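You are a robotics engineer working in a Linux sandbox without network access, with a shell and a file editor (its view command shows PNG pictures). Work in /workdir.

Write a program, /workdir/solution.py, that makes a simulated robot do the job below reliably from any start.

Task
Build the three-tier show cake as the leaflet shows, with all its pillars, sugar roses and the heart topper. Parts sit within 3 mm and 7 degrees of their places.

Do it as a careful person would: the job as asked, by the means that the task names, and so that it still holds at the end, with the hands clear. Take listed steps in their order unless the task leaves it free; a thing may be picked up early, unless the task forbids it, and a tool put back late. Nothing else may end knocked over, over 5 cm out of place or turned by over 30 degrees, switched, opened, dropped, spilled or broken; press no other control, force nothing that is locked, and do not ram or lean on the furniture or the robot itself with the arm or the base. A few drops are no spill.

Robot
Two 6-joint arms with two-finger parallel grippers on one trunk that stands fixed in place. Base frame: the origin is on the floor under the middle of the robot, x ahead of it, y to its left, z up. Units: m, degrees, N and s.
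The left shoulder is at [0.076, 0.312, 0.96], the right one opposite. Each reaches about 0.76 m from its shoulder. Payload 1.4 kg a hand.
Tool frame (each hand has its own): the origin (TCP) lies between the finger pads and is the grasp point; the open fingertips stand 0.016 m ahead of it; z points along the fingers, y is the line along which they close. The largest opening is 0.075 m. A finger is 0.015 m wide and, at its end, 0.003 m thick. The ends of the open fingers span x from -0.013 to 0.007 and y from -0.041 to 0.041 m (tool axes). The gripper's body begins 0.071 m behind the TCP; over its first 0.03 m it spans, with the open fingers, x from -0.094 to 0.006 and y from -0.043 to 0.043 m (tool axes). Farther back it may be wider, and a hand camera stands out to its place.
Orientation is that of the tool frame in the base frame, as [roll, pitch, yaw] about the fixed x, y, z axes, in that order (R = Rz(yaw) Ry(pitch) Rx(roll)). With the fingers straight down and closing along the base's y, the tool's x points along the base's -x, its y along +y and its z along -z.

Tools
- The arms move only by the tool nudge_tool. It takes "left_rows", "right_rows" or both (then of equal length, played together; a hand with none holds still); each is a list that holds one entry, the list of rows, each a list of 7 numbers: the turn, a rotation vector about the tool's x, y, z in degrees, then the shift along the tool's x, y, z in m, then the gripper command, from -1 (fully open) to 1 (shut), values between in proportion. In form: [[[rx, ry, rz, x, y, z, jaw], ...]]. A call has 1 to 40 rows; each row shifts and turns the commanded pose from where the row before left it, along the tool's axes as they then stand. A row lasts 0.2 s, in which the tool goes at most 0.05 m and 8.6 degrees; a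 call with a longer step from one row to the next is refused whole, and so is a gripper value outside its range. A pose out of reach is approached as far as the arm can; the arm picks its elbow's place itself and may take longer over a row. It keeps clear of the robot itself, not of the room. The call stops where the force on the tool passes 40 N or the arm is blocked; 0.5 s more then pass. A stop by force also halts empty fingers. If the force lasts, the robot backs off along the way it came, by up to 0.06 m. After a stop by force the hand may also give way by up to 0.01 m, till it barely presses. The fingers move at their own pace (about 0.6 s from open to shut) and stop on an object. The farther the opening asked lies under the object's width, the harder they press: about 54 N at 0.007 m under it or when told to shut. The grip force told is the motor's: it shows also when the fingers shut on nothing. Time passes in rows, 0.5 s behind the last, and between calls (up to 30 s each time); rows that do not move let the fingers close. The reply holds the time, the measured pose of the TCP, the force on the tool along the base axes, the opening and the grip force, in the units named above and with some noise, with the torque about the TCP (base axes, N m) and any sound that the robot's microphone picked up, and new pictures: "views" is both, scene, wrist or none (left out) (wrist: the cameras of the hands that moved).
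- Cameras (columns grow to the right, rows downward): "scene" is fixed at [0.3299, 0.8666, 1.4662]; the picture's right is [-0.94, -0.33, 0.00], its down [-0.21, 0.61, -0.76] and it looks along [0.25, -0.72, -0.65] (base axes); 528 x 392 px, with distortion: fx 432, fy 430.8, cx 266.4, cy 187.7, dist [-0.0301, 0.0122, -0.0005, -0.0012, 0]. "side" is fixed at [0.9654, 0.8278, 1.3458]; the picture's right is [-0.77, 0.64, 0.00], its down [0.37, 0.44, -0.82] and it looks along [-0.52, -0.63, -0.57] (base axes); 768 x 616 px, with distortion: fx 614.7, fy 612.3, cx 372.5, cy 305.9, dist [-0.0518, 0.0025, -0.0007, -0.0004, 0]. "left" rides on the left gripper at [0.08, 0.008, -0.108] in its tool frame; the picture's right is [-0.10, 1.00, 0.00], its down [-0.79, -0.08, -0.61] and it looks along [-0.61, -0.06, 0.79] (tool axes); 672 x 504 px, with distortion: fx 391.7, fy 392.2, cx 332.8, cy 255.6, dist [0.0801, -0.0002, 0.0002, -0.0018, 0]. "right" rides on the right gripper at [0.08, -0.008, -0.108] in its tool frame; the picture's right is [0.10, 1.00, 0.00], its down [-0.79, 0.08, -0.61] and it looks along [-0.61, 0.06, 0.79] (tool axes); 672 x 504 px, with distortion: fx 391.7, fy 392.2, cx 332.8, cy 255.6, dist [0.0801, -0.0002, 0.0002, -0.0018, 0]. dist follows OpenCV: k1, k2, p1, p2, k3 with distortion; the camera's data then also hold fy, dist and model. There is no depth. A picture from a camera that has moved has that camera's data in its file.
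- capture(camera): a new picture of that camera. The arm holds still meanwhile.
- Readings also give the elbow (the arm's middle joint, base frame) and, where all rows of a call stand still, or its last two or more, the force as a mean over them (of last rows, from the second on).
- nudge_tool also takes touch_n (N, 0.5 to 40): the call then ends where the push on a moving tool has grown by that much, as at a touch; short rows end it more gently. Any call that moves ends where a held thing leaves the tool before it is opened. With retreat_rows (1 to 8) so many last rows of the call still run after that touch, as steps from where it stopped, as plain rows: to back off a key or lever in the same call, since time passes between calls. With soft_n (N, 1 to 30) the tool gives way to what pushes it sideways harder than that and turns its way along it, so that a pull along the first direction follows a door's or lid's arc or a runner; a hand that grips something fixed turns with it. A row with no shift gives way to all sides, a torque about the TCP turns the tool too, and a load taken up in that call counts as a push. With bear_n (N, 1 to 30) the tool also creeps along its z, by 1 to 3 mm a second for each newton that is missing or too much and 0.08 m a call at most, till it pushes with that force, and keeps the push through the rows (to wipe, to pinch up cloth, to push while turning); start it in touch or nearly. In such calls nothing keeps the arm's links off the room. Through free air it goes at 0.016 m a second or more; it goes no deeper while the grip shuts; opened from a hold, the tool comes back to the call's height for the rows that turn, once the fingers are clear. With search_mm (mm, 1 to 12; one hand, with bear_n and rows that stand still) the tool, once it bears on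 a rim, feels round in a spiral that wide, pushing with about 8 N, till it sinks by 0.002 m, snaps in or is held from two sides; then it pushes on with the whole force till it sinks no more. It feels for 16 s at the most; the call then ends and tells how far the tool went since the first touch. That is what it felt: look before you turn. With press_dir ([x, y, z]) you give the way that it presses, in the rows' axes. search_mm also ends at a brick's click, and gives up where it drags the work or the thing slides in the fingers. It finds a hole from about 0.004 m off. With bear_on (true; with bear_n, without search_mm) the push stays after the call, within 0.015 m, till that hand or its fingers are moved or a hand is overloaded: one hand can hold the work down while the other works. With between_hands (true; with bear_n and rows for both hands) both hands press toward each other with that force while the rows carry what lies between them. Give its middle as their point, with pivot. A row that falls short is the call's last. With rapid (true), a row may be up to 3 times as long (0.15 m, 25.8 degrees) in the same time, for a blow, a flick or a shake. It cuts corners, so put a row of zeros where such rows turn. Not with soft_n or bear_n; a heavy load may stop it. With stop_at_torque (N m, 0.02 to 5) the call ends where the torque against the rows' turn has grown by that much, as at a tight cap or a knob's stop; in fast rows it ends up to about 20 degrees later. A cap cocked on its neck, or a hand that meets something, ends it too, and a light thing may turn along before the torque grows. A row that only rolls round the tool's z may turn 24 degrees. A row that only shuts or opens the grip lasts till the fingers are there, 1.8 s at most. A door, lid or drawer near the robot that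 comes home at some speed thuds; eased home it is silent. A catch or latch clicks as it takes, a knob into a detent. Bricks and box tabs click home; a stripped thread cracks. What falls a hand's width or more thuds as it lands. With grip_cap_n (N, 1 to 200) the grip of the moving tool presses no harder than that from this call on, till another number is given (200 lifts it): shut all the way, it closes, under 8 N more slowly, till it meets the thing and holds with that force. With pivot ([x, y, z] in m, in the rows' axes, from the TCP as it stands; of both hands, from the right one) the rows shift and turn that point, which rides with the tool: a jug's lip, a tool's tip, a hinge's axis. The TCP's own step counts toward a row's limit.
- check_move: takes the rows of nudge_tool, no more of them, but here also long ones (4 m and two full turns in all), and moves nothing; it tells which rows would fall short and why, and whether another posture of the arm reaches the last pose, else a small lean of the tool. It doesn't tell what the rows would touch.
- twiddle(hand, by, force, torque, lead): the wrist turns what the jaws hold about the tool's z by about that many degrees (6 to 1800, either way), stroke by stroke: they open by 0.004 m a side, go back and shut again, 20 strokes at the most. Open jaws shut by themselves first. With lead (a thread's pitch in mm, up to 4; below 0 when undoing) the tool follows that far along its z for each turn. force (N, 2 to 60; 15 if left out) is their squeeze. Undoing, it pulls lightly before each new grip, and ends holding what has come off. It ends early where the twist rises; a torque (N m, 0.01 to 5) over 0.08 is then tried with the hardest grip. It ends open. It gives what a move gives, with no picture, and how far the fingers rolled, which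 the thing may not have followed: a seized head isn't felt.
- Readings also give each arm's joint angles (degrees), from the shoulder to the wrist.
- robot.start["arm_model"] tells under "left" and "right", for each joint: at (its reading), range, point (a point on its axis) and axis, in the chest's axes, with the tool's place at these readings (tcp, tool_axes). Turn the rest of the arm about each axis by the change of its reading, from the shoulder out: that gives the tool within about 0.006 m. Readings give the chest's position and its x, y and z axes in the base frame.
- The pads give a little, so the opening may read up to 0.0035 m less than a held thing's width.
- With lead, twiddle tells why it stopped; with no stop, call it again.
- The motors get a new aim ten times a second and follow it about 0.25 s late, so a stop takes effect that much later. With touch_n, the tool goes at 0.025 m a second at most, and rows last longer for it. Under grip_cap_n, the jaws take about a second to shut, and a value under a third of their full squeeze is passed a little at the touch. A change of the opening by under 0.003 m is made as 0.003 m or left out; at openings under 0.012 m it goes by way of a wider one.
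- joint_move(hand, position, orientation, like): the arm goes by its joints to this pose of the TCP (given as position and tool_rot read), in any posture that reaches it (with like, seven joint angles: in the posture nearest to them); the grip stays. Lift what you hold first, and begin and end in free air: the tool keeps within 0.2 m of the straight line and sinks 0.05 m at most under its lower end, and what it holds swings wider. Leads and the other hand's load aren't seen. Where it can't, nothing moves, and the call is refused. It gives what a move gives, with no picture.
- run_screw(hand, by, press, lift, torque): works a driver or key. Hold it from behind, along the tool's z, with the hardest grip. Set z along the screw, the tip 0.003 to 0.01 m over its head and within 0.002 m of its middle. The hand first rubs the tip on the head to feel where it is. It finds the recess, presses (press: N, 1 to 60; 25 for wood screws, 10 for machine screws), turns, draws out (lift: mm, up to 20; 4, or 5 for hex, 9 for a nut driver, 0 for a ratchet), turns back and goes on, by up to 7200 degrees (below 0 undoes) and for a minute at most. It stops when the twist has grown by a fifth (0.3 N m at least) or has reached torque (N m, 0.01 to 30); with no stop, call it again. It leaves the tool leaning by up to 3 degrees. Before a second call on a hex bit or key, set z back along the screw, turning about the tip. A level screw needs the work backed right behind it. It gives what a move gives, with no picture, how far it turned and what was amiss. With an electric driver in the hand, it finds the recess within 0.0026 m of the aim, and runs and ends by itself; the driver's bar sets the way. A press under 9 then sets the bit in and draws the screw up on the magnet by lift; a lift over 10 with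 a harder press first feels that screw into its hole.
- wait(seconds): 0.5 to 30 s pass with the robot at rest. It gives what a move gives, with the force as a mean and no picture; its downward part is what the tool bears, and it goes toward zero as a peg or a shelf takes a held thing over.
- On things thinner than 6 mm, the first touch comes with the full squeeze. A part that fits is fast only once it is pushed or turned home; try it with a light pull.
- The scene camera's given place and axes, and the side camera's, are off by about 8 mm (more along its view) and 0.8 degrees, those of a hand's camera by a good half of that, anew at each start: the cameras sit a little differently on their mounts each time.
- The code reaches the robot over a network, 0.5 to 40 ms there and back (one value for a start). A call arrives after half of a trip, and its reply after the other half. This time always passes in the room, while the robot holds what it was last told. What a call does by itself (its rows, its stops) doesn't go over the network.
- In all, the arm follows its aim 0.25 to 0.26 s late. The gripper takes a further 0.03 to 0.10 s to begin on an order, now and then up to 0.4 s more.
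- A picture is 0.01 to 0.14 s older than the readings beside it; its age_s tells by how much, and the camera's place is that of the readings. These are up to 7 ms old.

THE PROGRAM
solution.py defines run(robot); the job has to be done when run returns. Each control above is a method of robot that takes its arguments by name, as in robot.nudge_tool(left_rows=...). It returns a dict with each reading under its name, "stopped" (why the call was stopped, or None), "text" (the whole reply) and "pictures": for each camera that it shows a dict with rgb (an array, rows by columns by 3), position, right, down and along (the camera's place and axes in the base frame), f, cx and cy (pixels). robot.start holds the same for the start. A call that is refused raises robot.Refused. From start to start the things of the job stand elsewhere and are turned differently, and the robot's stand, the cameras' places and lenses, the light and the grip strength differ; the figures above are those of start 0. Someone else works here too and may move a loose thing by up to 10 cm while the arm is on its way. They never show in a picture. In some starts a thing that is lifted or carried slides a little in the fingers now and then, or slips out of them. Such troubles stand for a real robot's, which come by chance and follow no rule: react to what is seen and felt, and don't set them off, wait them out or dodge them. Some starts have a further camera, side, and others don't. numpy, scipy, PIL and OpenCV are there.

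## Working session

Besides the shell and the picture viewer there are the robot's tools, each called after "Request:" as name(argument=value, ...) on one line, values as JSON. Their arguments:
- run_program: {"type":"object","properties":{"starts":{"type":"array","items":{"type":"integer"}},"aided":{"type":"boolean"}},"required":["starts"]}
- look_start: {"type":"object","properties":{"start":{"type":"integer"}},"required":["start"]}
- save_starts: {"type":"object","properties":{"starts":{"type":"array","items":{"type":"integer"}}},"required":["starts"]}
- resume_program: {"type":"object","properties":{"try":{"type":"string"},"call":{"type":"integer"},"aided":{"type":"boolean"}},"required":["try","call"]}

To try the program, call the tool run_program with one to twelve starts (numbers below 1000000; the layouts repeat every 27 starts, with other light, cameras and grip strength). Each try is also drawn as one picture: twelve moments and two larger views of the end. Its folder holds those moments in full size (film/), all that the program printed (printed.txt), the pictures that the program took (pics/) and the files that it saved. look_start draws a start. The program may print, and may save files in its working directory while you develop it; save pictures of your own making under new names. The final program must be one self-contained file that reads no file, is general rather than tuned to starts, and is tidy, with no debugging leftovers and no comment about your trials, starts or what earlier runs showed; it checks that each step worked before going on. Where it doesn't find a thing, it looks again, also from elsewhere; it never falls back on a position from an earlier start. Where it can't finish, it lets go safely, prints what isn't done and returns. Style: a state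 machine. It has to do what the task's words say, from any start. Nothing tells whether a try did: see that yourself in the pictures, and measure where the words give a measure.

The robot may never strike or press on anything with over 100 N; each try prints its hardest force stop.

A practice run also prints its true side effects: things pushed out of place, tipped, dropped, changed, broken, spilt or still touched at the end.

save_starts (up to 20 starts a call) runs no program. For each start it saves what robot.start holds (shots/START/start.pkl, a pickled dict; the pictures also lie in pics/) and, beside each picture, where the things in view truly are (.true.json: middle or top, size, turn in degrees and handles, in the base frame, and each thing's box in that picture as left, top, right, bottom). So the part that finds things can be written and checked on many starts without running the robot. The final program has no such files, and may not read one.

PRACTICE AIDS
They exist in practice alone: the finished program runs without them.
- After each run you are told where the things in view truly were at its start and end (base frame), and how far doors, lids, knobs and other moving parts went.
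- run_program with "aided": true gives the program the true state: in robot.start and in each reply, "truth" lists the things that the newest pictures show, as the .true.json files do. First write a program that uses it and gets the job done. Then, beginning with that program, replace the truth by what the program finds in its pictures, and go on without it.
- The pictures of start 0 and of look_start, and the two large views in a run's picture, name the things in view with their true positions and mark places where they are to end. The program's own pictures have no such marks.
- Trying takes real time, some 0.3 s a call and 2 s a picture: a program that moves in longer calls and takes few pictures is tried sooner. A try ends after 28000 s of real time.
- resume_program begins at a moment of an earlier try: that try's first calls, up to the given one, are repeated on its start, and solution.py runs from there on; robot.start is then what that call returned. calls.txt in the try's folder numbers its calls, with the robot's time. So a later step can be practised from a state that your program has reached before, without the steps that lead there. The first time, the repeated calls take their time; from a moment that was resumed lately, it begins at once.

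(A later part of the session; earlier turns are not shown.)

Request:
run_program(starts=[200,201,202,203,204,205,206,207,194,195,196,197], aided=true)

```text
start 200: the program ran to its end; ended at 840 s after 592 calls; force stops 0; side effects: none; picture: runs/019_start200/film.png
truly, at the start (base frame, m): large dummy tier middle [0.601, 0.036, 0.783], turned -84.0 degrees; medium dummy tier middle [0.638, 0.462, 0.803], turned -71.0 degrees; small dummy tier middle [0.491, -0.351, 0.798], turned -94.0 degrees; long pillar middle [0.472, 0.273, 0.794], turned 90.0 degrees; short pillar middle [0.472, 0.217, 0.786], turned 90.0 degrees; long pillar middle [0.53, 0.273, 0.794], turned 90.0 degrees; short pillar middle [0.53, 0.217, 0.786], turned 90.0 degrees; long pillar middle [0.588, 0.273, 0.794], turned 90.0 degrees; short pillar middle [0.588, 0.217, 0.786], turned 90.0 degrees; pink sugar rose middle [0.472, -0.213, 0.774], turned -120.0 degrees; pink sugar rose middle [0.53, -0.157, 0.774], turned 140.0 degrees; pink sugar rose middle [0.588, -0.213, 0.774], turned -20.0 degrees; red sugar rose middle [0.472, -0.157, 0.778], turned 90.0 degrees; yellow sugar rose middle [0.53, -0.213, 0.774], turned -70.0 degrees; heart topper middle [0.588, -0.157, 0.793], turned -90.0 degrees; wooden riser middle [0.491, -0.351, 0.758], turned 61.0 degrees
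truly, at the end (base frame, m): large dummy tier middle [0.601, 0.036, 0.783], turned -84.0 degrees; medium dummy tier middle [0.601, 0.035, 0.916], turned -84.0 degrees; small dummy tier middle [0.601, 0.035, 1.023], turned -84.0 degrees; long pillar middle [0.647, 0.04, 0.845], turned 95.0 degrees; short pillar middle [0.635, 0.039, 0.965], turned 94.0 degrees; long pillar middle [0.575, 0.073, 0.845], turned 96.0 degrees; short pillar middle [0.581, 0.063, 0.965], turned 95.0 degrees; long pillar middle [0.582, -0.007, 0.845], turned 97.0 degrees; short pillar middle [0.587, 0.004, 0.965], turned 94.0 degrees; pink sugar rose middle [0.647, -0.027, 0.825], turned -115.0 degrees; pink sugar rose middle [0.635, 0.107, 0.825], turned 146.0 degrees; pink sugar rose middle [0.524, 0.029, 0.825], turned -14.0 degrees; red sugar rose middle [0.602, 0.036, 0.829], turned 96.0 degrees; yellow sugar rose middle [0.601, 0.036, 0.953], turned -64.0 degrees; heart topper middle [0.602, 0.036, 1.074], turned -86.0 degrees; wooden riser middle [0.491, -0.35, 0.758], turned 60.0 degrees
emu large tier [41.0, 12.0]
emu flower rack [-63.0, 77.0]
emu medium tier [1.0, 100.0]
emu pillar rack [42.0, -2.0]
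emu small tier [-40.0, 45.0]
the cake is built
placed 14/14, 592 calls, 200 pictures, 1392 s

start 201: the program ran to its end; ended at 818 s after 572 calls; force stops 0; side effects: none; picture: runs/019_start201/film.png
truly, at the start (base frame, m): large dummy tier middle [0.559, 0.043, 0.783], turned -88.0 degrees; medium dummy tier middle [0.526, 0.44, 0.803], turned -100.0 degrees; small dummy tier middle [0.448, -0.297, 0.798], turned -87.0 degrees; long pillar middle [0.472, 0.273, 0.794], turned 90.0 degrees; short pillar middle [0.472, 0.217, 0.786], turned 90.0 degrees; long pillar middle [0.53, 0.273, 0.794], turned 90.0 degrees; short pillar middle [0.53, 0.217, 0.786], turned 90.0 degrees; long pillar middle [0.588, 0.273, 0.794], turned 90.0 degrees; short pillar middle [0.588, 0.217, 0.786], turned 90.0 degrees; pink sugar rose middle [0.471, -0.193, 0.774], turned -117.0 degrees; pink sugar rose middle [0.526, -0.134, 0.774], turned 143.0 degrees; pink sugar rose middle [0.587, -0.187, 0.774], turned -17.0 degrees; red sugar rose middle [0.468, -0.137, 0.778], turned 93.0 degrees; yellow sugar rose middle [0.529, -0.19, 0.774], turned -67.0 degrees; heart topper middle [0.584, -0.131, 0.793], turned -87.0 degrees; wooden riser middle [0.448, -0.297, 0.758], turned 68.0 degrees
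truly, at the end (base frame, m): large dummy tier middle [0.559, 0.043, 0.783], turned -88.0 degrees; medium dummy tier middle [0.56, 0.043, 0.916], turned -88.0 degrees; small dummy tier middle [0.559, 0.043, 1.023], turned -114.0 degrees; long pillar middle [0.606, 0.045, 0.845], turned 92.0 degrees; short pillar middle [0.593, 0.045, 0.965], turned 90.0 degrees; long pillar middle [0.535, 0.082, 0.845], turned 92.0 degrees; short pillar middle [0.541, 0.072, 0.965], turned 99.0 degrees; long pillar middle [0.538, 0.002, 0.845], turned 92.0 degrees; short pillar middle [0.544, 0.013, 0.965], turned 93.0 degrees; pink sugar rose middle [0.601, -0.022, 0.825], turned -118.0 degrees; pink sugar rose middle [0.596, 0.113, 0.825], turned 143.0 degrees; pink sugar rose middle [0.481, 0.041, 0.825], turned -17.0 degrees; red sugar rose middle [0.559, 0.044, 0.829], turned 92.0 degrees; yellow sugar rose middle [0.559, 0.044, 0.953], turned -47.0 degrees; heart topper middle [0.56, 0.043, 1.074], turned -87.0 degrees; wooden riser middle [0.447, -0.297, 0.758], turned 69.0 degrees
emu large tier [79.0, 6.0]
emu pillar rack [33.0, 76.0]
emu medium tier [-15.0, 72.0]
the medium tier is not where it was
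emu flower rack [74.0, -4.0]
emu small tier [-2.0, 97.0]
the cake is built
placed 14/14, 572 calls, 195 pictures, 1450 s

start 202: the program ran to its end; ended at 986 s after 708 calls; force stops 0; side effects: none; picture: runs/019_start202/film.png
truly, at the start (base frame, m): large dummy tier middle [0.56, 0.015, 0.783], turned -90.0 degrees; medium dummy tier middle [0.453, 0.444, 0.803], turned -74.0 degrees; small dummy tier middle [0.667, -0.33, 0.798], turned -86.0 degrees; long pillar middle [0.443, 0.26, 0.794], turned 84.0 degrees; short pillar middle [0.438, 0.204, 0.786], turned 84.0 degrees; long pillar middle [0.501, 0.254, 0.794], turned 84.0 degrees; short pillar middle [0.495, 0.198, 0.786], turned 84.0 degrees; long pillar middle [0.559, 0.248, 0.794], turned 84.0 degrees; short pillar middle [0.553, 0.192, 0.786], turned 84.0 degrees; pink sugar rose middle [0.472, -0.213, 0.774], turned -120.0 degrees; pink sugar rose middle [0.53, -0.157, 0.774], turned 140.0 degrees; pink sugar rose middle [0.588, -0.213, 0.774], turned -20.0 degrees; red sugar rose middle [0.472, -0.157, 0.778], turned 90.0 degrees; yellow sugar rose middle [0.53, -0.213, 0.774], turned -70.0 degrees; heart topper middle [0.588, -0.157, 0.793], turned -90.0 degrees; pillar rack middle [0.498, 0.226, 0.758], turned -96.0 degrees
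truly, at the end (base frame, m): large dummy tier middle [0.56, 0.015, 0.783], turned -90.0 degrees; medium dummy tier middle [0.56, 0.015, 0.916], turned -90.0 degrees; small dummy tier middle [0.559, 0.016, 1.023], turned -90.0 degrees; long pillar middle [0.606, 0.015, 0.845], turned 90.0 degrees; short pillar middle [0.593, 0.015, 0.965], turned 90.0 degrees; long pillar middle [0.537, 0.055, 0.845], turned 89.0 degrees; short pillar middle [0.542, 0.044, 0.965], turned 89.0 degrees; long pillar middle [0.537, -0.025, 0.845], turned 90.0 degrees; short pillar middle [0.542, -0.014, 0.965], turned 113.0 degrees; pink sugar rose middle [0.599, 0.083, 0.825], turned -121.0 degrees; pink sugar rose middle [0.6, -0.053, 0.825], turned 139.0 degrees; pink sugar rose middle [0.482, 0.015, 0.825], turned -20.0 degrees; red sugar rose middle [0.561, 0.015, 0.829], turned 0.0 degrees; yellow sugar rose middle [0.559, 0.014, 0.953], turned -70.0 degrees; heart topper middle [0.558, 0.016, 1.074], turned -89.0 degrees; wooden riser middle [0.453, 0.444, 0.758], turned 81.0 degrees
emu large tier [-59.0, -36.0]
the right arm finds no clear way
the right arm finds no clear way
the flower rack is not where it was
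emu flower rack [-60.0, 3.0]
emu pillar rack [-8.0, 75.0]
emu medium tier [-4.0, 47.0]
emu small tier [-7.0, -46.0]
the cake is built
placed 14/14, 708 calls, 245 pictures, 1696 s

start 203: the program ran to its end; ended at 871 s after 617 calls; force stops 0; side effects: none; picture: runs/019_start203/film.png
truly, at the start (base frame, m): large dummy tier middle [0.627, 0.018, 0.783], turned -91.0 degrees; medium dummy tier middle [0.474, 0.42, 0.803], turned -95.0 degrees; small dummy tier middle [0.469, -0.363, 0.798], turned -59.0 degrees; long pillar middle [0.462, 0.253, 0.794], turned 91.0 degrees; short pillar middle [0.462, 0.197, 0.786], turned 91.0 degrees; long pillar middle [0.52, 0.254, 0.794], turned 91.0 degrees; short pillar middle [0.52, 0.198, 0.786], turned 91.0 degrees; long pillar middle [0.578, 0.255, 0.794], turned 91.0 degrees; short pillar middle [0.578, 0.199, 0.786], turned 91.0 degrees; pink sugar rose middle [0.472, -0.213, 0.774], turned -120.0 degrees; pink sugar rose middle [0.53, -0.157, 0.774], turned 140.0 degrees; pink sugar rose middle [0.588, -0.213, 0.774], turned -20.0 degrees; red sugar rose middle [0.472, -0.157, 0.778], turned 90.0 degrees; yellow sugar rose middle [0.53, -0.213, 0.774], turned -70.0 degrees; heart topper middle [0.588, -0.157, 0.793], turned -90.0 degrees; wooden riser middle [0.474, 0.42, 0.758], turned 60.0 degrees
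truly, at the end (base frame, m): large dummy tier middle [0.627, 0.018, 0.783], turned -91.0 degrees; medium dummy tier middle [0.627, 0.019, 0.916], turned -91.0 degrees; small dummy tier middle [0.628, 0.019, 1.023], turned -90.0 degrees; long pillar middle [0.673, 0.017, 0.845], turned 90.0 degrees; short pillar middle [0.661, 0.018, 0.965], turned 39.0 degrees; long pillar middle [0.604, 0.058, 0.845], turned 90.0 degrees; short pillar middle [0.61, 0.048, 0.965], turned 87.0 degrees; long pillar middle [0.603, -0.021, 0.845], turned 90.0 degrees; short pillar middle [0.61, -0.011, 0.965], turned 114.0 degrees; pink sugar rose middle [0.666, -0.05, 0.825], turned -120.0 degrees; pink sugar rose middle [0.667, 0.086, 0.825], turned 144.0 degrees; pink sugar rose middle [0.55, 0.02, 0.825], turned -21.0 degrees; red sugar rose middle [0.627, 0.019, 0.829], turned 89.0 degrees; yellow sugar rose middle [0.626, 0.019, 0.953], turned -71.0 degrees; heart topper middle [0.627, 0.02, 1.074], turned -90.0 degrees; wooden riser middle [0.474, 0.42, 0.758], turned 60.0 degrees
emu large tier [8.0, -84.0]
emu flower rack [44.0, -65.0]
emu medium tier [-50.0, 48.0]
the medium tier is not where it was
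emu pillar rack [-52.0, 49.0]
the pillar rack is not where it was
emu small tier [-42.0, 20.0]
the cake is built
placed 14/14, 617 calls, 213 pictures, 1461 s

start 204: the program ran to its end; ended at 1072 s after 609 calls; force stops 0; side effects: none; picture: runs/019_start204/film.png
truly, at the start (base frame, m): large dummy tier middle [0.587, 0.028, 0.783], turned -96.0 degrees; medium dummy tier middle [0.464, 0.422, 0.803], turned -92.0 degrees; small dummy tier middle [0.449, -0.335, 0.798], turned -52.0 degrees; long pillar middle [0.472, 0.273, 0.794], turned 90.0 degrees; short pillar middle [0.472, 0.217, 0.786], turned 90.0 degrees; long pillar middle [0.53, 0.273, 0.794], turned 90.0 degrees; short pillar middle [0.53, 0.217, 0.786], turned 90.0 degrees; long pillar middle [0.588, 0.273, 0.794], turned 90.0 degrees; short pillar middle [0.588, 0.217, 0.786], turned 90.0 degrees; pink sugar rose middle [0.472, -0.213, 0.774], turned -120.0 degrees; pink sugar rose middle [0.53, -0.157, 0.774], turned 140.0 degrees; pink sugar rose middle [0.588, -0.213, 0.774], turned -20.0 degrees; red sugar rose middle [0.472, -0.157, 0.778], turned 90.0 degrees; yellow sugar rose middle [0.53, -0.213, 0.774], turned -70.0 degrees; heart topper middle [0.588, -0.157, 0.793], turned -90.0 degrees; wooden riser middle [0.464, 0.422, 0.758], turned 63.0 degrees
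truly, at the end (base frame, m): large dummy tier middle [0.587, 0.028, 0.783], turned -96.0 degrees; medium dummy tier middle [0.587, 0.027, 0.916], turned -96.0 degrees; small dummy tier middle [0.449, -0.335, 0.798], turned -52.0 degrees; long pillar middle [0.633, 0.023, 0.845], turned 86.0 degrees; short pillar middle [0.62, 0.023, 0.965], turned 82.0 degrees; long pillar middle [0.568, 0.069, 0.845], turned 84.0 degrees; short pillar middle [0.573, 0.058, 0.965], turned 79.0 degrees; long pillar middle [0.56, -0.01, 0.845], turned 85.0 degrees; short pillar middle [0.567, -0.001, 0.965], turned 139.0 degrees; pink sugar rose middle [0.619, -0.043, 0.825], turned -124.0 degrees; pink sugar rose middle [0.633, 0.092, 0.825], turned 135.0 degrees; pink sugar rose middle [0.51, 0.035, 0.825], turned -25.0 degrees; red sugar rose middle [0.587, 0.028, 0.829], turned 84.0 degrees; yellow sugar rose middle [0.587, 0.028, 0.953], turned -56.0 degrees; heart topper middle [0.588, -0.157, 0.793], turned -90.0 degrees; wooden riser middle [0.449, -0.335, 0.758], turned 103.0 degrees
emu flower rack [76.0, -64.0]
emu large tier [-39.0, 60.0]
emu medium tier [-72.0, 4.0]
emu pillar rack [-76.0, 65.0]
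the pillar rack is not where it was
emu small tier [-27.0, 92.0]
the small tier is not where it was
not found: small tier
not found: small tier
not found: small tier
not found: small tier
not found: small tier
not found: small tier
not done: small tier, heart
placed 12/14, 609 calls, 208 pictures, 1759 s

start 205: the program ran to its end; ended at 855 s after 595 calls; force stops 0; side effects: none; picture: runs/019_start205/film.png
truly, at the start (base frame, m): large dummy tier middle [0.617, 0.034, 0.783], turned -88.0 degrees; medium dummy tier middle [0.616, 0.462, 0.803], turned -96.0 degrees; small dummy tier middle [0.639, -0.355, 0.798], turned -90.0 degrees; long pillar middle [0.472, 0.273, 0.794], turned 90.0 degrees; short pillar middle [0.472, 0.217, 0.786], turned 90.0 degrees; long pillar middle [0.53, 0.273, 0.794], turned 90.0 degrees; short pillar middle [0.53, 0.217, 0.786], turned 90.0 degrees; long pillar middle [0.588, 0.273, 0.794], turned 90.0 degrees; short pillar middle [0.588, 0.217, 0.786], turned 90.0 degrees; pink sugar rose middle [0.434, -0.209, 0.774], turned -119.0 degrees; pink sugar rose middle [0.491, -0.152, 0.774], turned 141.0 degrees; pink sugar rose middle [0.55, -0.207, 0.774], turned -19.0 degrees; red sugar rose middle [0.433, -0.153, 0.778], turned 91.0 degrees; yellow sugar rose middle [0.492, -0.208, 0.774], turned -69.0 degrees; heart topper middle [0.549, -0.151, 0.793], turned -89.0 degrees; flower rack middle [0.491, -0.18, 0.758], turned -89.0 degrees
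truly, at the end (base frame, m): large dummy tier middle [0.617, 0.034, 0.783], turned -88.0 degrees; medium dummy tier middle [0.616, 0.033, 0.916], turned -88.0 degrees; small dummy tier middle [0.616, 0.034, 1.023], turned -88.0 degrees; long pillar middle [0.663, 0.035, 0.845], turned 92.0 degrees; short pillar middle [0.65, 0.035, 0.965], turned 107.0 degrees; long pillar middle [0.592, 0.073, 0.845], turned 93.0 degrees; short pillar middle [0.598, 0.062, 0.965], turned 93.0 degrees; long pillar middle [0.595, -0.007, 0.845], turned 92.0 degrees; short pillar middle [0.6, 0.004, 0.965], turned 94.0 degrees; pink sugar rose middle [0.658, -0.033, 0.825], turned -83.0 degrees; pink sugar rose middle [0.654, 0.103, 0.825], turned 151.0 degrees; pink sugar rose middle [0.539, 0.032, 0.825], turned -18.0 degrees; red sugar rose middle [0.617, 0.035, 0.829], turned 91.0 degrees; yellow sugar rose middle [0.616, 0.034, 0.953], turned -69.0 degrees; heart topper middle [0.617, 0.033, 1.074], turned -89.0 degrees; flower rack middle [0.491, -0.18, 0.758], turned -89.0 degrees
emu large tier [-17.0, 49.0]
emu flower rack [35.0, 28.0]
emu medium tier [-40.0, 36.0]
emu pillar rack [20.0, -77.0]
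emu small tier [34.0, -67.0]
the small tier is not where it was
the cake is built
placed 14/14, 595 calls, 201 pictures, 1432 s

start 206: the program ran to its end; ended at 860 s after 601 calls; force stops 0; side effects: none; picture: runs/019_start206/film.png
truly, at the start (base frame, m): large dummy tier middle [0.582, 0.02, 0.783], turned -87.0 degrees; medium dummy tier middle [0.557, 0.427, 0.803], turned -97.0 degrees; small dummy tier middle [0.491, -0.364, 0.798], turned -83.0 degrees; long pillar middle [0.472, 0.256, 0.794], turned 93.0 degrees; short pillar middle [0.475, 0.2, 0.786], turned 93.0 degrees; long pillar middle [0.529, 0.259, 0.794], turned 93.0 degrees; short pillar middle [0.533, 0.203, 0.786], turned 93.0 degrees; long pillar middle [0.587, 0.262, 0.794], turned 93.0 degrees; short pillar middle [0.59, 0.206, 0.786], turned 93.0 degrees; pink sugar rose middle [0.472, -0.213, 0.774], turned -120.0 degrees; pink sugar rose middle [0.53, -0.157, 0.774], turned 140.0 degrees; pink sugar rose middle [0.588, -0.213, 0.774], turned -20.0 degrees; red sugar rose middle [0.472, -0.157, 0.778], turned 90.0 degrees; yellow sugar rose middle [0.53, -0.213, 0.774], turned -70.0 degrees; heart topper middle [0.588, -0.157, 0.793], turned -90.0 degrees; wooden riser middle [0.491, -0.364, 0.758], turned 72.0 degrees
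truly, at the end (base frame, m): large dummy tier middle [0.582, 0.02, 0.783], turned -87.0 degrees; medium dummy tier middle [0.583, 0.019, 0.916], turned -86.0 degrees; small dummy tier middle [0.583, 0.02, 1.023], turned -87.0 degrees; long pillar middle [0.628, 0.022, 0.845], turned 91.0 degrees; short pillar middle [0.617, 0.021, 0.965], turned 91.0 degrees; long pillar middle [0.557, 0.058, 0.845], turned 94.0 degrees; short pillar middle [0.564, 0.048, 0.965], turned 94.0 degrees; long pillar middle [0.562, -0.022, 0.845], turned 93.0 degrees; short pillar middle [0.567, -0.011, 0.965], turned 93.0 degrees; pink sugar rose middle [0.618, 0.09, 0.825], turned -117.0 degrees; pink sugar rose middle [0.626, -0.045, 0.825], turned 144.0 degrees; pink sugar rose middle [0.504, 0.016, 0.825], turned -17.0 degrees; red sugar rose middle [0.583, 0.02, 0.829], turned 93.0 degrees; yellow sugar rose middle [0.583, 0.019, 0.953], turned -68.0 degrees; heart topper middle [0.583, 0.021, 1.074], turned -86.0 degrees; wooden riser middle [0.491, -0.364, 0.758], turned 72.0 degrees
emu large tier [52.0, -2.0]
emu pillar rack [-40.0, -74.0]
the pillar rack is not where it was
emu medium tier [-40.0, -6.0]
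emu flower rack [2.0, 40.0]
emu small tier [22.0, 67.0]
the small tier is not where it was
the cake is built
placed 14/14, 601 calls, 214 pictures, 1510 s

start 207: the program ran to its end; ended at 831 s after 595 calls; force stops 0; side effects: none; picture: runs/019_start207/film.png
truly, at the start (base frame, m): large dummy tier middle [0.612, 0.041, 0.783], turned -86.0 degrees; medium dummy tier middle [0.54, 0.451, 0.803], turned -35.0 degrees; small dummy tier middle [0.518, -0.345, 0.798], turned -55.0 degrees; long pillar middle [0.472, 0.273, 0.794], turned 90.0 degrees; short pillar middle [0.472, 0.217, 0.786], turned 90.0 degrees; long pillar middle [0.53, 0.273, 0.794], turned 90.0 degrees; short pillar middle [0.53, 0.217, 0.786], turned 90.0 degrees; long pillar middle [0.588, 0.273, 0.794], turned 90.0 degrees; short pillar middle [0.588, 0.217, 0.786], turned 90.0 degrees; pink sugar rose middle [0.491, -0.197, 0.774], turned -117.0 degrees; pink sugar rose middle [0.545, -0.138, 0.774], turned 143.0 degrees; pink sugar rose middle [0.606, -0.191, 0.774], turned -17.0 degrees; red sugar rose middle [0.487, -0.142, 0.778], turned 93.0 degrees; yellow sugar rose middle [0.548, -0.194, 0.774], turned -67.0 degrees; heart topper middle [0.603, -0.135, 0.793], turned -87.0 degrees; wooden riser middle [0.518, -0.345, 0.758], turned 100.0 degrees
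truly, at the end (base frame, m): large dummy tier middle [0.612, 0.041, 0.783], turned -86.0 degrees; medium dummy tier middle [0.612, 0.041, 0.916], turned -85.0 degrees; small dummy tier middle [0.611, 0.041, 1.023], turned -85.0 degrees; long pillar middle [0.658, 0.044, 0.845], turned 92.0 degrees; short pillar middle [0.645, 0.044, 0.965], turned 91.0 degrees; long pillar middle [0.586, 0.079, 0.845], turned 94.0 degrees; short pillar middle [0.592, 0.069, 0.965], turned 93.0 degrees; long pillar middle [0.592, -0.001, 0.845], turned 93.0 degrees; short pillar middle [0.597, 0.01, 0.965], turned 95.0 degrees; pink sugar rose middle [0.656, -0.024, 0.825], turned -115.0 degrees; pink sugar rose middle [0.647, 0.111, 0.825], turned 144.0 degrees; pink sugar rose middle [0.534, 0.036, 0.825], turned -16.0 degrees; red sugar rose middle [0.612, 0.041, 0.829], turned 94.0 degrees; yellow sugar rose middle [0.611, 0.041, 0.953], turned -66.0 degrees; heart topper middle [0.611, 0.041, 1.074], turned -85.0 degrees; wooden riser middle [0.52, -0.344, 0.758], turned 101.0 degrees
emu large tier [76.0, 41.0]
emu pillar rack [68.0, -68.0]
emu medium tier [-94.0, 4.0]
the medium tier is not where it was
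emu flower rack [25.0, -34.0]
emu small tier [38.0, -41.0]
the cake is built
placed 14/14, 595 calls, 206 pictures, 1420 s

start 194: the program ran to its end; ended at 1073 s after 582 calls; force stops 0; side effects: none; picture: runs/019_start194/film.png
truly, at the start (base frame, m): large dummy tier middle [0.582, 0.028, 0.783], turned -93.0 degrees; medium dummy tier middle [0.615, 0.46, 0.803], turned -84.0 degrees; small dummy tier middle [0.465, -0.34, 0.798], turned -38.0 degrees; long pillar middle [0.472, 0.273, 0.794], turned 90.0 degrees; short pillar middle [0.472, 0.217, 0.786], turned 90.0 degrees; long pillar middle [0.53, 0.273, 0.794], turned 90.0 degrees; short pillar middle [0.53, 0.217, 0.786], turned 90.0 degrees; long pillar middle [0.588, 0.273, 0.794], turned 90.0 degrees; short pillar middle [0.588, 0.217, 0.786], turned 90.0 degrees; pink sugar rose middle [0.472, -0.213, 0.774], turned -120.0 degrees; pink sugar rose middle [0.53, -0.157, 0.774], turned 140.0 degrees; pink sugar rose middle [0.588, -0.213, 0.774], turned -20.0 degrees; red sugar rose middle [0.472, -0.157, 0.778], turned 90.0 degrees; yellow sugar rose middle [0.53, -0.213, 0.774], turned -70.0 degrees; heart topper middle [0.588, -0.157, 0.793], turned -90.0 degrees; wooden riser middle [0.465, -0.34, 0.758], turned 117.0 degrees
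truly, at the end (base frame, m): large dummy tier middle [0.582, 0.028, 0.783], turned -93.0 degrees; medium dummy tier middle [0.582, 0.028, 0.916], turned -92.0 degrees; small dummy tier middle [0.465, -0.34, 0.798], turned -38.0 degrees; long pillar middle [0.628, 0.026, 0.845], turned 88.0 degrees; short pillar middle [0.616, 0.026, 0.965], turned 88.0 degrees; long pillar middle [0.56, 0.069, 0.845], turned 86.0 degrees; short pillar middle [0.566, 0.057, 0.965], turned 87.0 degrees; long pillar middle [0.557, -0.011, 0.845], turned 87.0 degrees; short pillar middle [0.564, -0.001, 0.965], turned 89.0 degrees; pink sugar rose middle [0.618, -0.042, 0.825], turned -123.0 degrees; pink sugar rose middle [0.624, 0.094, 0.825], turned 138.0 degrees; pink sugar rose middle [0.504, 0.031, 0.825], turned -22.0 degrees; red sugar rose middle [0.583, 0.028, 0.829], turned 88.0 degrees; yellow sugar rose middle [0.582, 0.029, 0.953], turned -62.0 degrees; heart topper middle [0.588, -0.157, 0.793], turned -90.0 degrees; wooden riser middle [0.465, -0.34, 0.758], turned 117.0 degrees
emu large tier [59.0, -40.0]
emu flower rack [-43.0, 13.0]
emu pillar rack [-33.0, -70.0]
the pillar rack is not where it was
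emu medium tier [2.0, 44.0]
the medium tier is not where it was
emu small tier [-9.0, 71.0]
the small tier is not where it was
not found: small tier
not found: small tier
not found: small tier
not found: small tier
not found: small tier
not found: small tier
not done: small tier, heart
placed 12/14, 582 calls, 198 pictures, 1760 s

start 195: the program ran to its end; ended at 1038 s after 536 calls; force stops 0; side effects: show small is still touched; picture: runs/019_start195/film.png
truly, at the start (base frame, m): large dummy tier middle [0.596, 0.032, 0.783], turned -84.0 degrees; medium dummy tier middle [0.615, 0.406, 0.803], turned -98.0 degrees; small dummy tier middle [0.547, -0.369, 0.798], turned -53.0 degrees; long pillar middle [0.472, 0.273, 0.794], turned 90.0 degrees; short pillar middle [0.472, 0.217, 0.786], turned 90.0 degrees; long pillar middle [0.53, 0.273, 0.794], turned 90.0 degrees; short pillar middle [0.53, 0.217, 0.786], turned 90.0 degrees; long pillar middle [0.588, 0.273, 0.794], turned 90.0 degrees; short pillar middle [0.588, 0.217, 0.786], turned 90.0 degrees; pink sugar rose middle [0.472, -0.213, 0.774], turned -120.0 degrees; pink sugar rose middle [0.53, -0.157, 0.774], turned 140.0 degrees; pink sugar rose middle [0.588, -0.213, 0.774], turned -20.0 degrees; red sugar rose middle [0.472, -0.157, 0.778], turned 90.0 degrees; yellow sugar rose middle [0.53, -0.213, 0.774], turned -70.0 degrees; heart topper middle [0.588, -0.157, 0.793], turned -90.0 degrees; wooden riser middle [0.547, -0.369, 0.758], turned 102.0 degrees
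truly, at the end (base frame, m): large dummy tier middle [0.596, 0.032, 0.783], turned -84.0 degrees; medium dummy tier middle [0.596, 0.031, 0.916], turned -84.0 degrees; small dummy tier middle [0.544, -0.372, 0.79], turned -64.0 degrees; long pillar middle [0.642, 0.036, 0.845], turned 96.0 degrees; short pillar middle [0.629, 0.034, 0.965], turned 93.0 degrees; long pillar middle [0.569, 0.069, 0.845], turned 96.0 degrees; short pillar middle [0.576, 0.058, 0.965], turned 96.0 degrees; long pillar middle [0.577, -0.01, 0.845], turned 100.0 degrees; short pillar middle [0.581, 0.0, 0.965], turned 96.0 degrees; pink sugar rose middle [0.642, -0.031, 0.825], turned -115.0 degrees; pink sugar rose middle [0.629, 0.104, 0.825], turned 146.0 degrees; pink sugar rose middle [0.519, 0.024, 0.825], turned -15.0 degrees; red sugar rose middle [0.596, 0.033, 0.829], turned 96.0 degrees; yellow sugar rose middle [0.595, 0.031, 0.953], turned -66.0 degrees; heart topper middle [0.588, -0.157, 0.793], turned -90.0 degrees; wooden riser middle [0.52, -0.334, 0.758], turned 98.0 degrees
emu large tier [48.0, -15.0]
emu medium tier [-40.0, -5.0]
emu flower rack [-23.0, 51.0]
emu pillar rack [-70.0, -62.0]
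the pillar rack is not where it was
emu small tier [-87.0, 9.0]
the small tier is not where it was
not found: small tier
not found: small tier
not found: small tier
not found: small tier
not found: small tier
not found: small tier
not done: small tier, heart
placed 12/14, 536 calls, 183 pictures, 1841 s

start 196: the program ran to its end; ended at 853 s after 617 calls; force stops 0; side effects: none; picture: runs/019_start196/film.png
truly, at the start (base frame, m): large dummy tier middle [0.596, 0.025, 0.783], turned -90.0 degrees; medium dummy tier middle [0.571, 0.445, 0.803], turned -86.0 degrees; small dummy tier middle [0.522, -0.364, 0.798], turned -30.0 degrees; long pillar middle [0.446, 0.263, 0.794], turned 91.0 degrees; short pillar middle [0.447, 0.207, 0.786], turned 91.0 degrees; long pillar middle [0.504, 0.265, 0.794], turned 91.0 degrees; short pillar middle [0.505, 0.209, 0.786], turned 91.0 degrees; long pillar middle [0.562, 0.266, 0.794], turned 91.0 degrees; short pillar middle [0.563, 0.21, 0.786], turned 91.0 degrees; pink sugar rose middle [0.463, -0.208, 0.774], turned -122.0 degrees; pink sugar rose middle [0.522, -0.154, 0.774], turned 138.0 degrees; pink sugar rose middle [0.578, -0.212, 0.774], turned -22.0 degrees; red sugar rose middle [0.464, -0.152, 0.778], turned 88.0 degrees; yellow sugar rose middle [0.521, -0.21, 0.774], turned -72.0 degrees; heart topper middle [0.58, -0.156, 0.793], turned -92.0 degrees; wooden riser middle [0.522, -0.364, 0.758], turned 125.0 degrees
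truly, at the end (base frame, m): large dummy tier middle [0.596, 0.025, 0.783], turned -90.0 degrees; medium dummy tier middle [0.597, 0.025, 0.916], turned -91.0 degrees; small dummy tier middle [0.598, 0.025, 1.023], turned 29.0 degrees; long pillar middle [0.643, 0.025, 0.845], turned 90.0 degrees; short pillar middle [0.631, 0.025, 0.965], turned 110.0 degrees; long pillar middle [0.574, 0.065, 0.845], turned 90.0 degrees; short pillar middle [0.58, 0.055, 0.965], turned 89.0 degrees; long pillar middle [0.573, -0.015, 0.845], turned 90.0 degrees; short pillar middle [0.58, -0.005, 0.965], turned 89.0 degrees; pink sugar rose middle [0.636, -0.042, 0.825], turned -120.0 degrees; pink sugar rose middle [0.636, 0.093, 0.825], turned 140.0 degrees; pink sugar rose middle [0.519, 0.027, 0.825], turned -21.0 degrees; red sugar rose middle [0.597, 0.026, 0.829], turned 89.0 degrees; yellow sugar rose middle [0.597, 0.025, 0.953], turned -71.0 degrees; heart topper middle [0.597, 0.025, 1.074], turned -90.0 degrees; wooden riser middle [0.522, -0.364, 0.758], turned 125.0 degrees
emu large tier [88.0, 47.0]
emu flower rack [-45.0, -72.0]
emu medium tier [12.0, 90.0]
emu pillar rack [34.0, -31.0]
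the pillar rack is not where it was
emu small tier [7.0, 76.0]
the cake is built
placed 14/14, 617 calls, 203 pictures, 1459 s

start 197: the program ran to its end; ended at 832 s after 581 calls; force stops 0; side effects: none; picture: runs/019_start197/film.png
truly, at the start (base frame, m): large dummy tier middle [0.606, 0.017, 0.783], turned -87.0 degrees; medium dummy tier middle [0.631, 0.398, 0.803], turned -93.0 degrees; small dummy tier middle [0.529, -0.316, 0.798], turned -94.0 degrees; long pillar middle [0.446, 0.251, 0.794], turned 92.0 degrees; short pillar middle [0.448, 0.195, 0.786], turned 92.0 degrees; long pillar middle [0.504, 0.253, 0.794], turned 92.0 degrees; short pillar middle [0.506, 0.197, 0.786], turned 92.0 degrees; long pillar middle [0.562, 0.255, 0.794], turned 92.0 degrees; short pillar middle [0.564, 0.199, 0.786], turned 92.0 degrees; pink sugar rose middle [0.472, -0.213, 0.774], turned -120.0 degrees; pink sugar rose middle [0.53, -0.157, 0.774], turned 140.0 degrees; pink sugar rose middle [0.588, -0.213, 0.774], turned -20.0 degrees; red sugar rose middle [0.472, -0.157, 0.778], turned 90.0 degrees; yellow sugar rose middle [0.53, -0.213, 0.774], turned -70.0 degrees; heart topper middle [0.588, -0.157, 0.793], turned -90.0 degrees; wooden riser middle [0.529, -0.316, 0.758], turned 61.0 degrees
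truly, at the end (base frame, m): large dummy tier middle [0.606, 0.017, 0.783], turned -87.0 degrees; medium dummy tier middle [0.606, 0.016, 0.916], turned -87.0 degrees; small dummy tier middle [0.606, 0.017, 1.023], turned -87.0 degrees; long pillar middle [0.653, 0.019, 0.845], turned 93.0 degrees; short pillar middle [0.64, 0.018, 0.965], turned 119.0 degrees; long pillar middle [0.581, 0.055, 0.845], turned 93.0 degrees; short pillar middle [0.587, 0.045, 0.965], turned 93.0 degrees; long pillar middle [0.585, -0.024, 0.845], turned 93.0 degrees; short pillar middle [0.59, -0.014, 0.965], turned 95.0 degrees; pink sugar rose middle [0.649, -0.048, 0.825], turned -117.0 degrees; pink sugar rose middle [0.643, 0.087, 0.825], turned 143.0 degrees; pink sugar rose middle [0.529, 0.013, 0.825], turned -17.0 degrees; red sugar rose middle [0.607, 0.016, 0.829], turned 93.0 degrees; yellow sugar rose middle [0.606, 0.017, 0.953], turned -57.0 degrees; heart topper middle [0.606, 0.017, 1.074], turned -87.0 degrees; wooden riser middle [0.53, -0.316, 0.758], turned 61.0 degrees
emu large tier [58.0, -59.0]
emu pillar rack [2.0, 91.0]
emu medium tier [81.0, 5.0]
emu flower rack [-70.0, 17.0]
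the flower rack is not where it was
emu small tier [58.0, -37.0]
the small tier is not where it was
the cake is built
placed 14/14, 581 calls, 201 pictures, 1437 s
```

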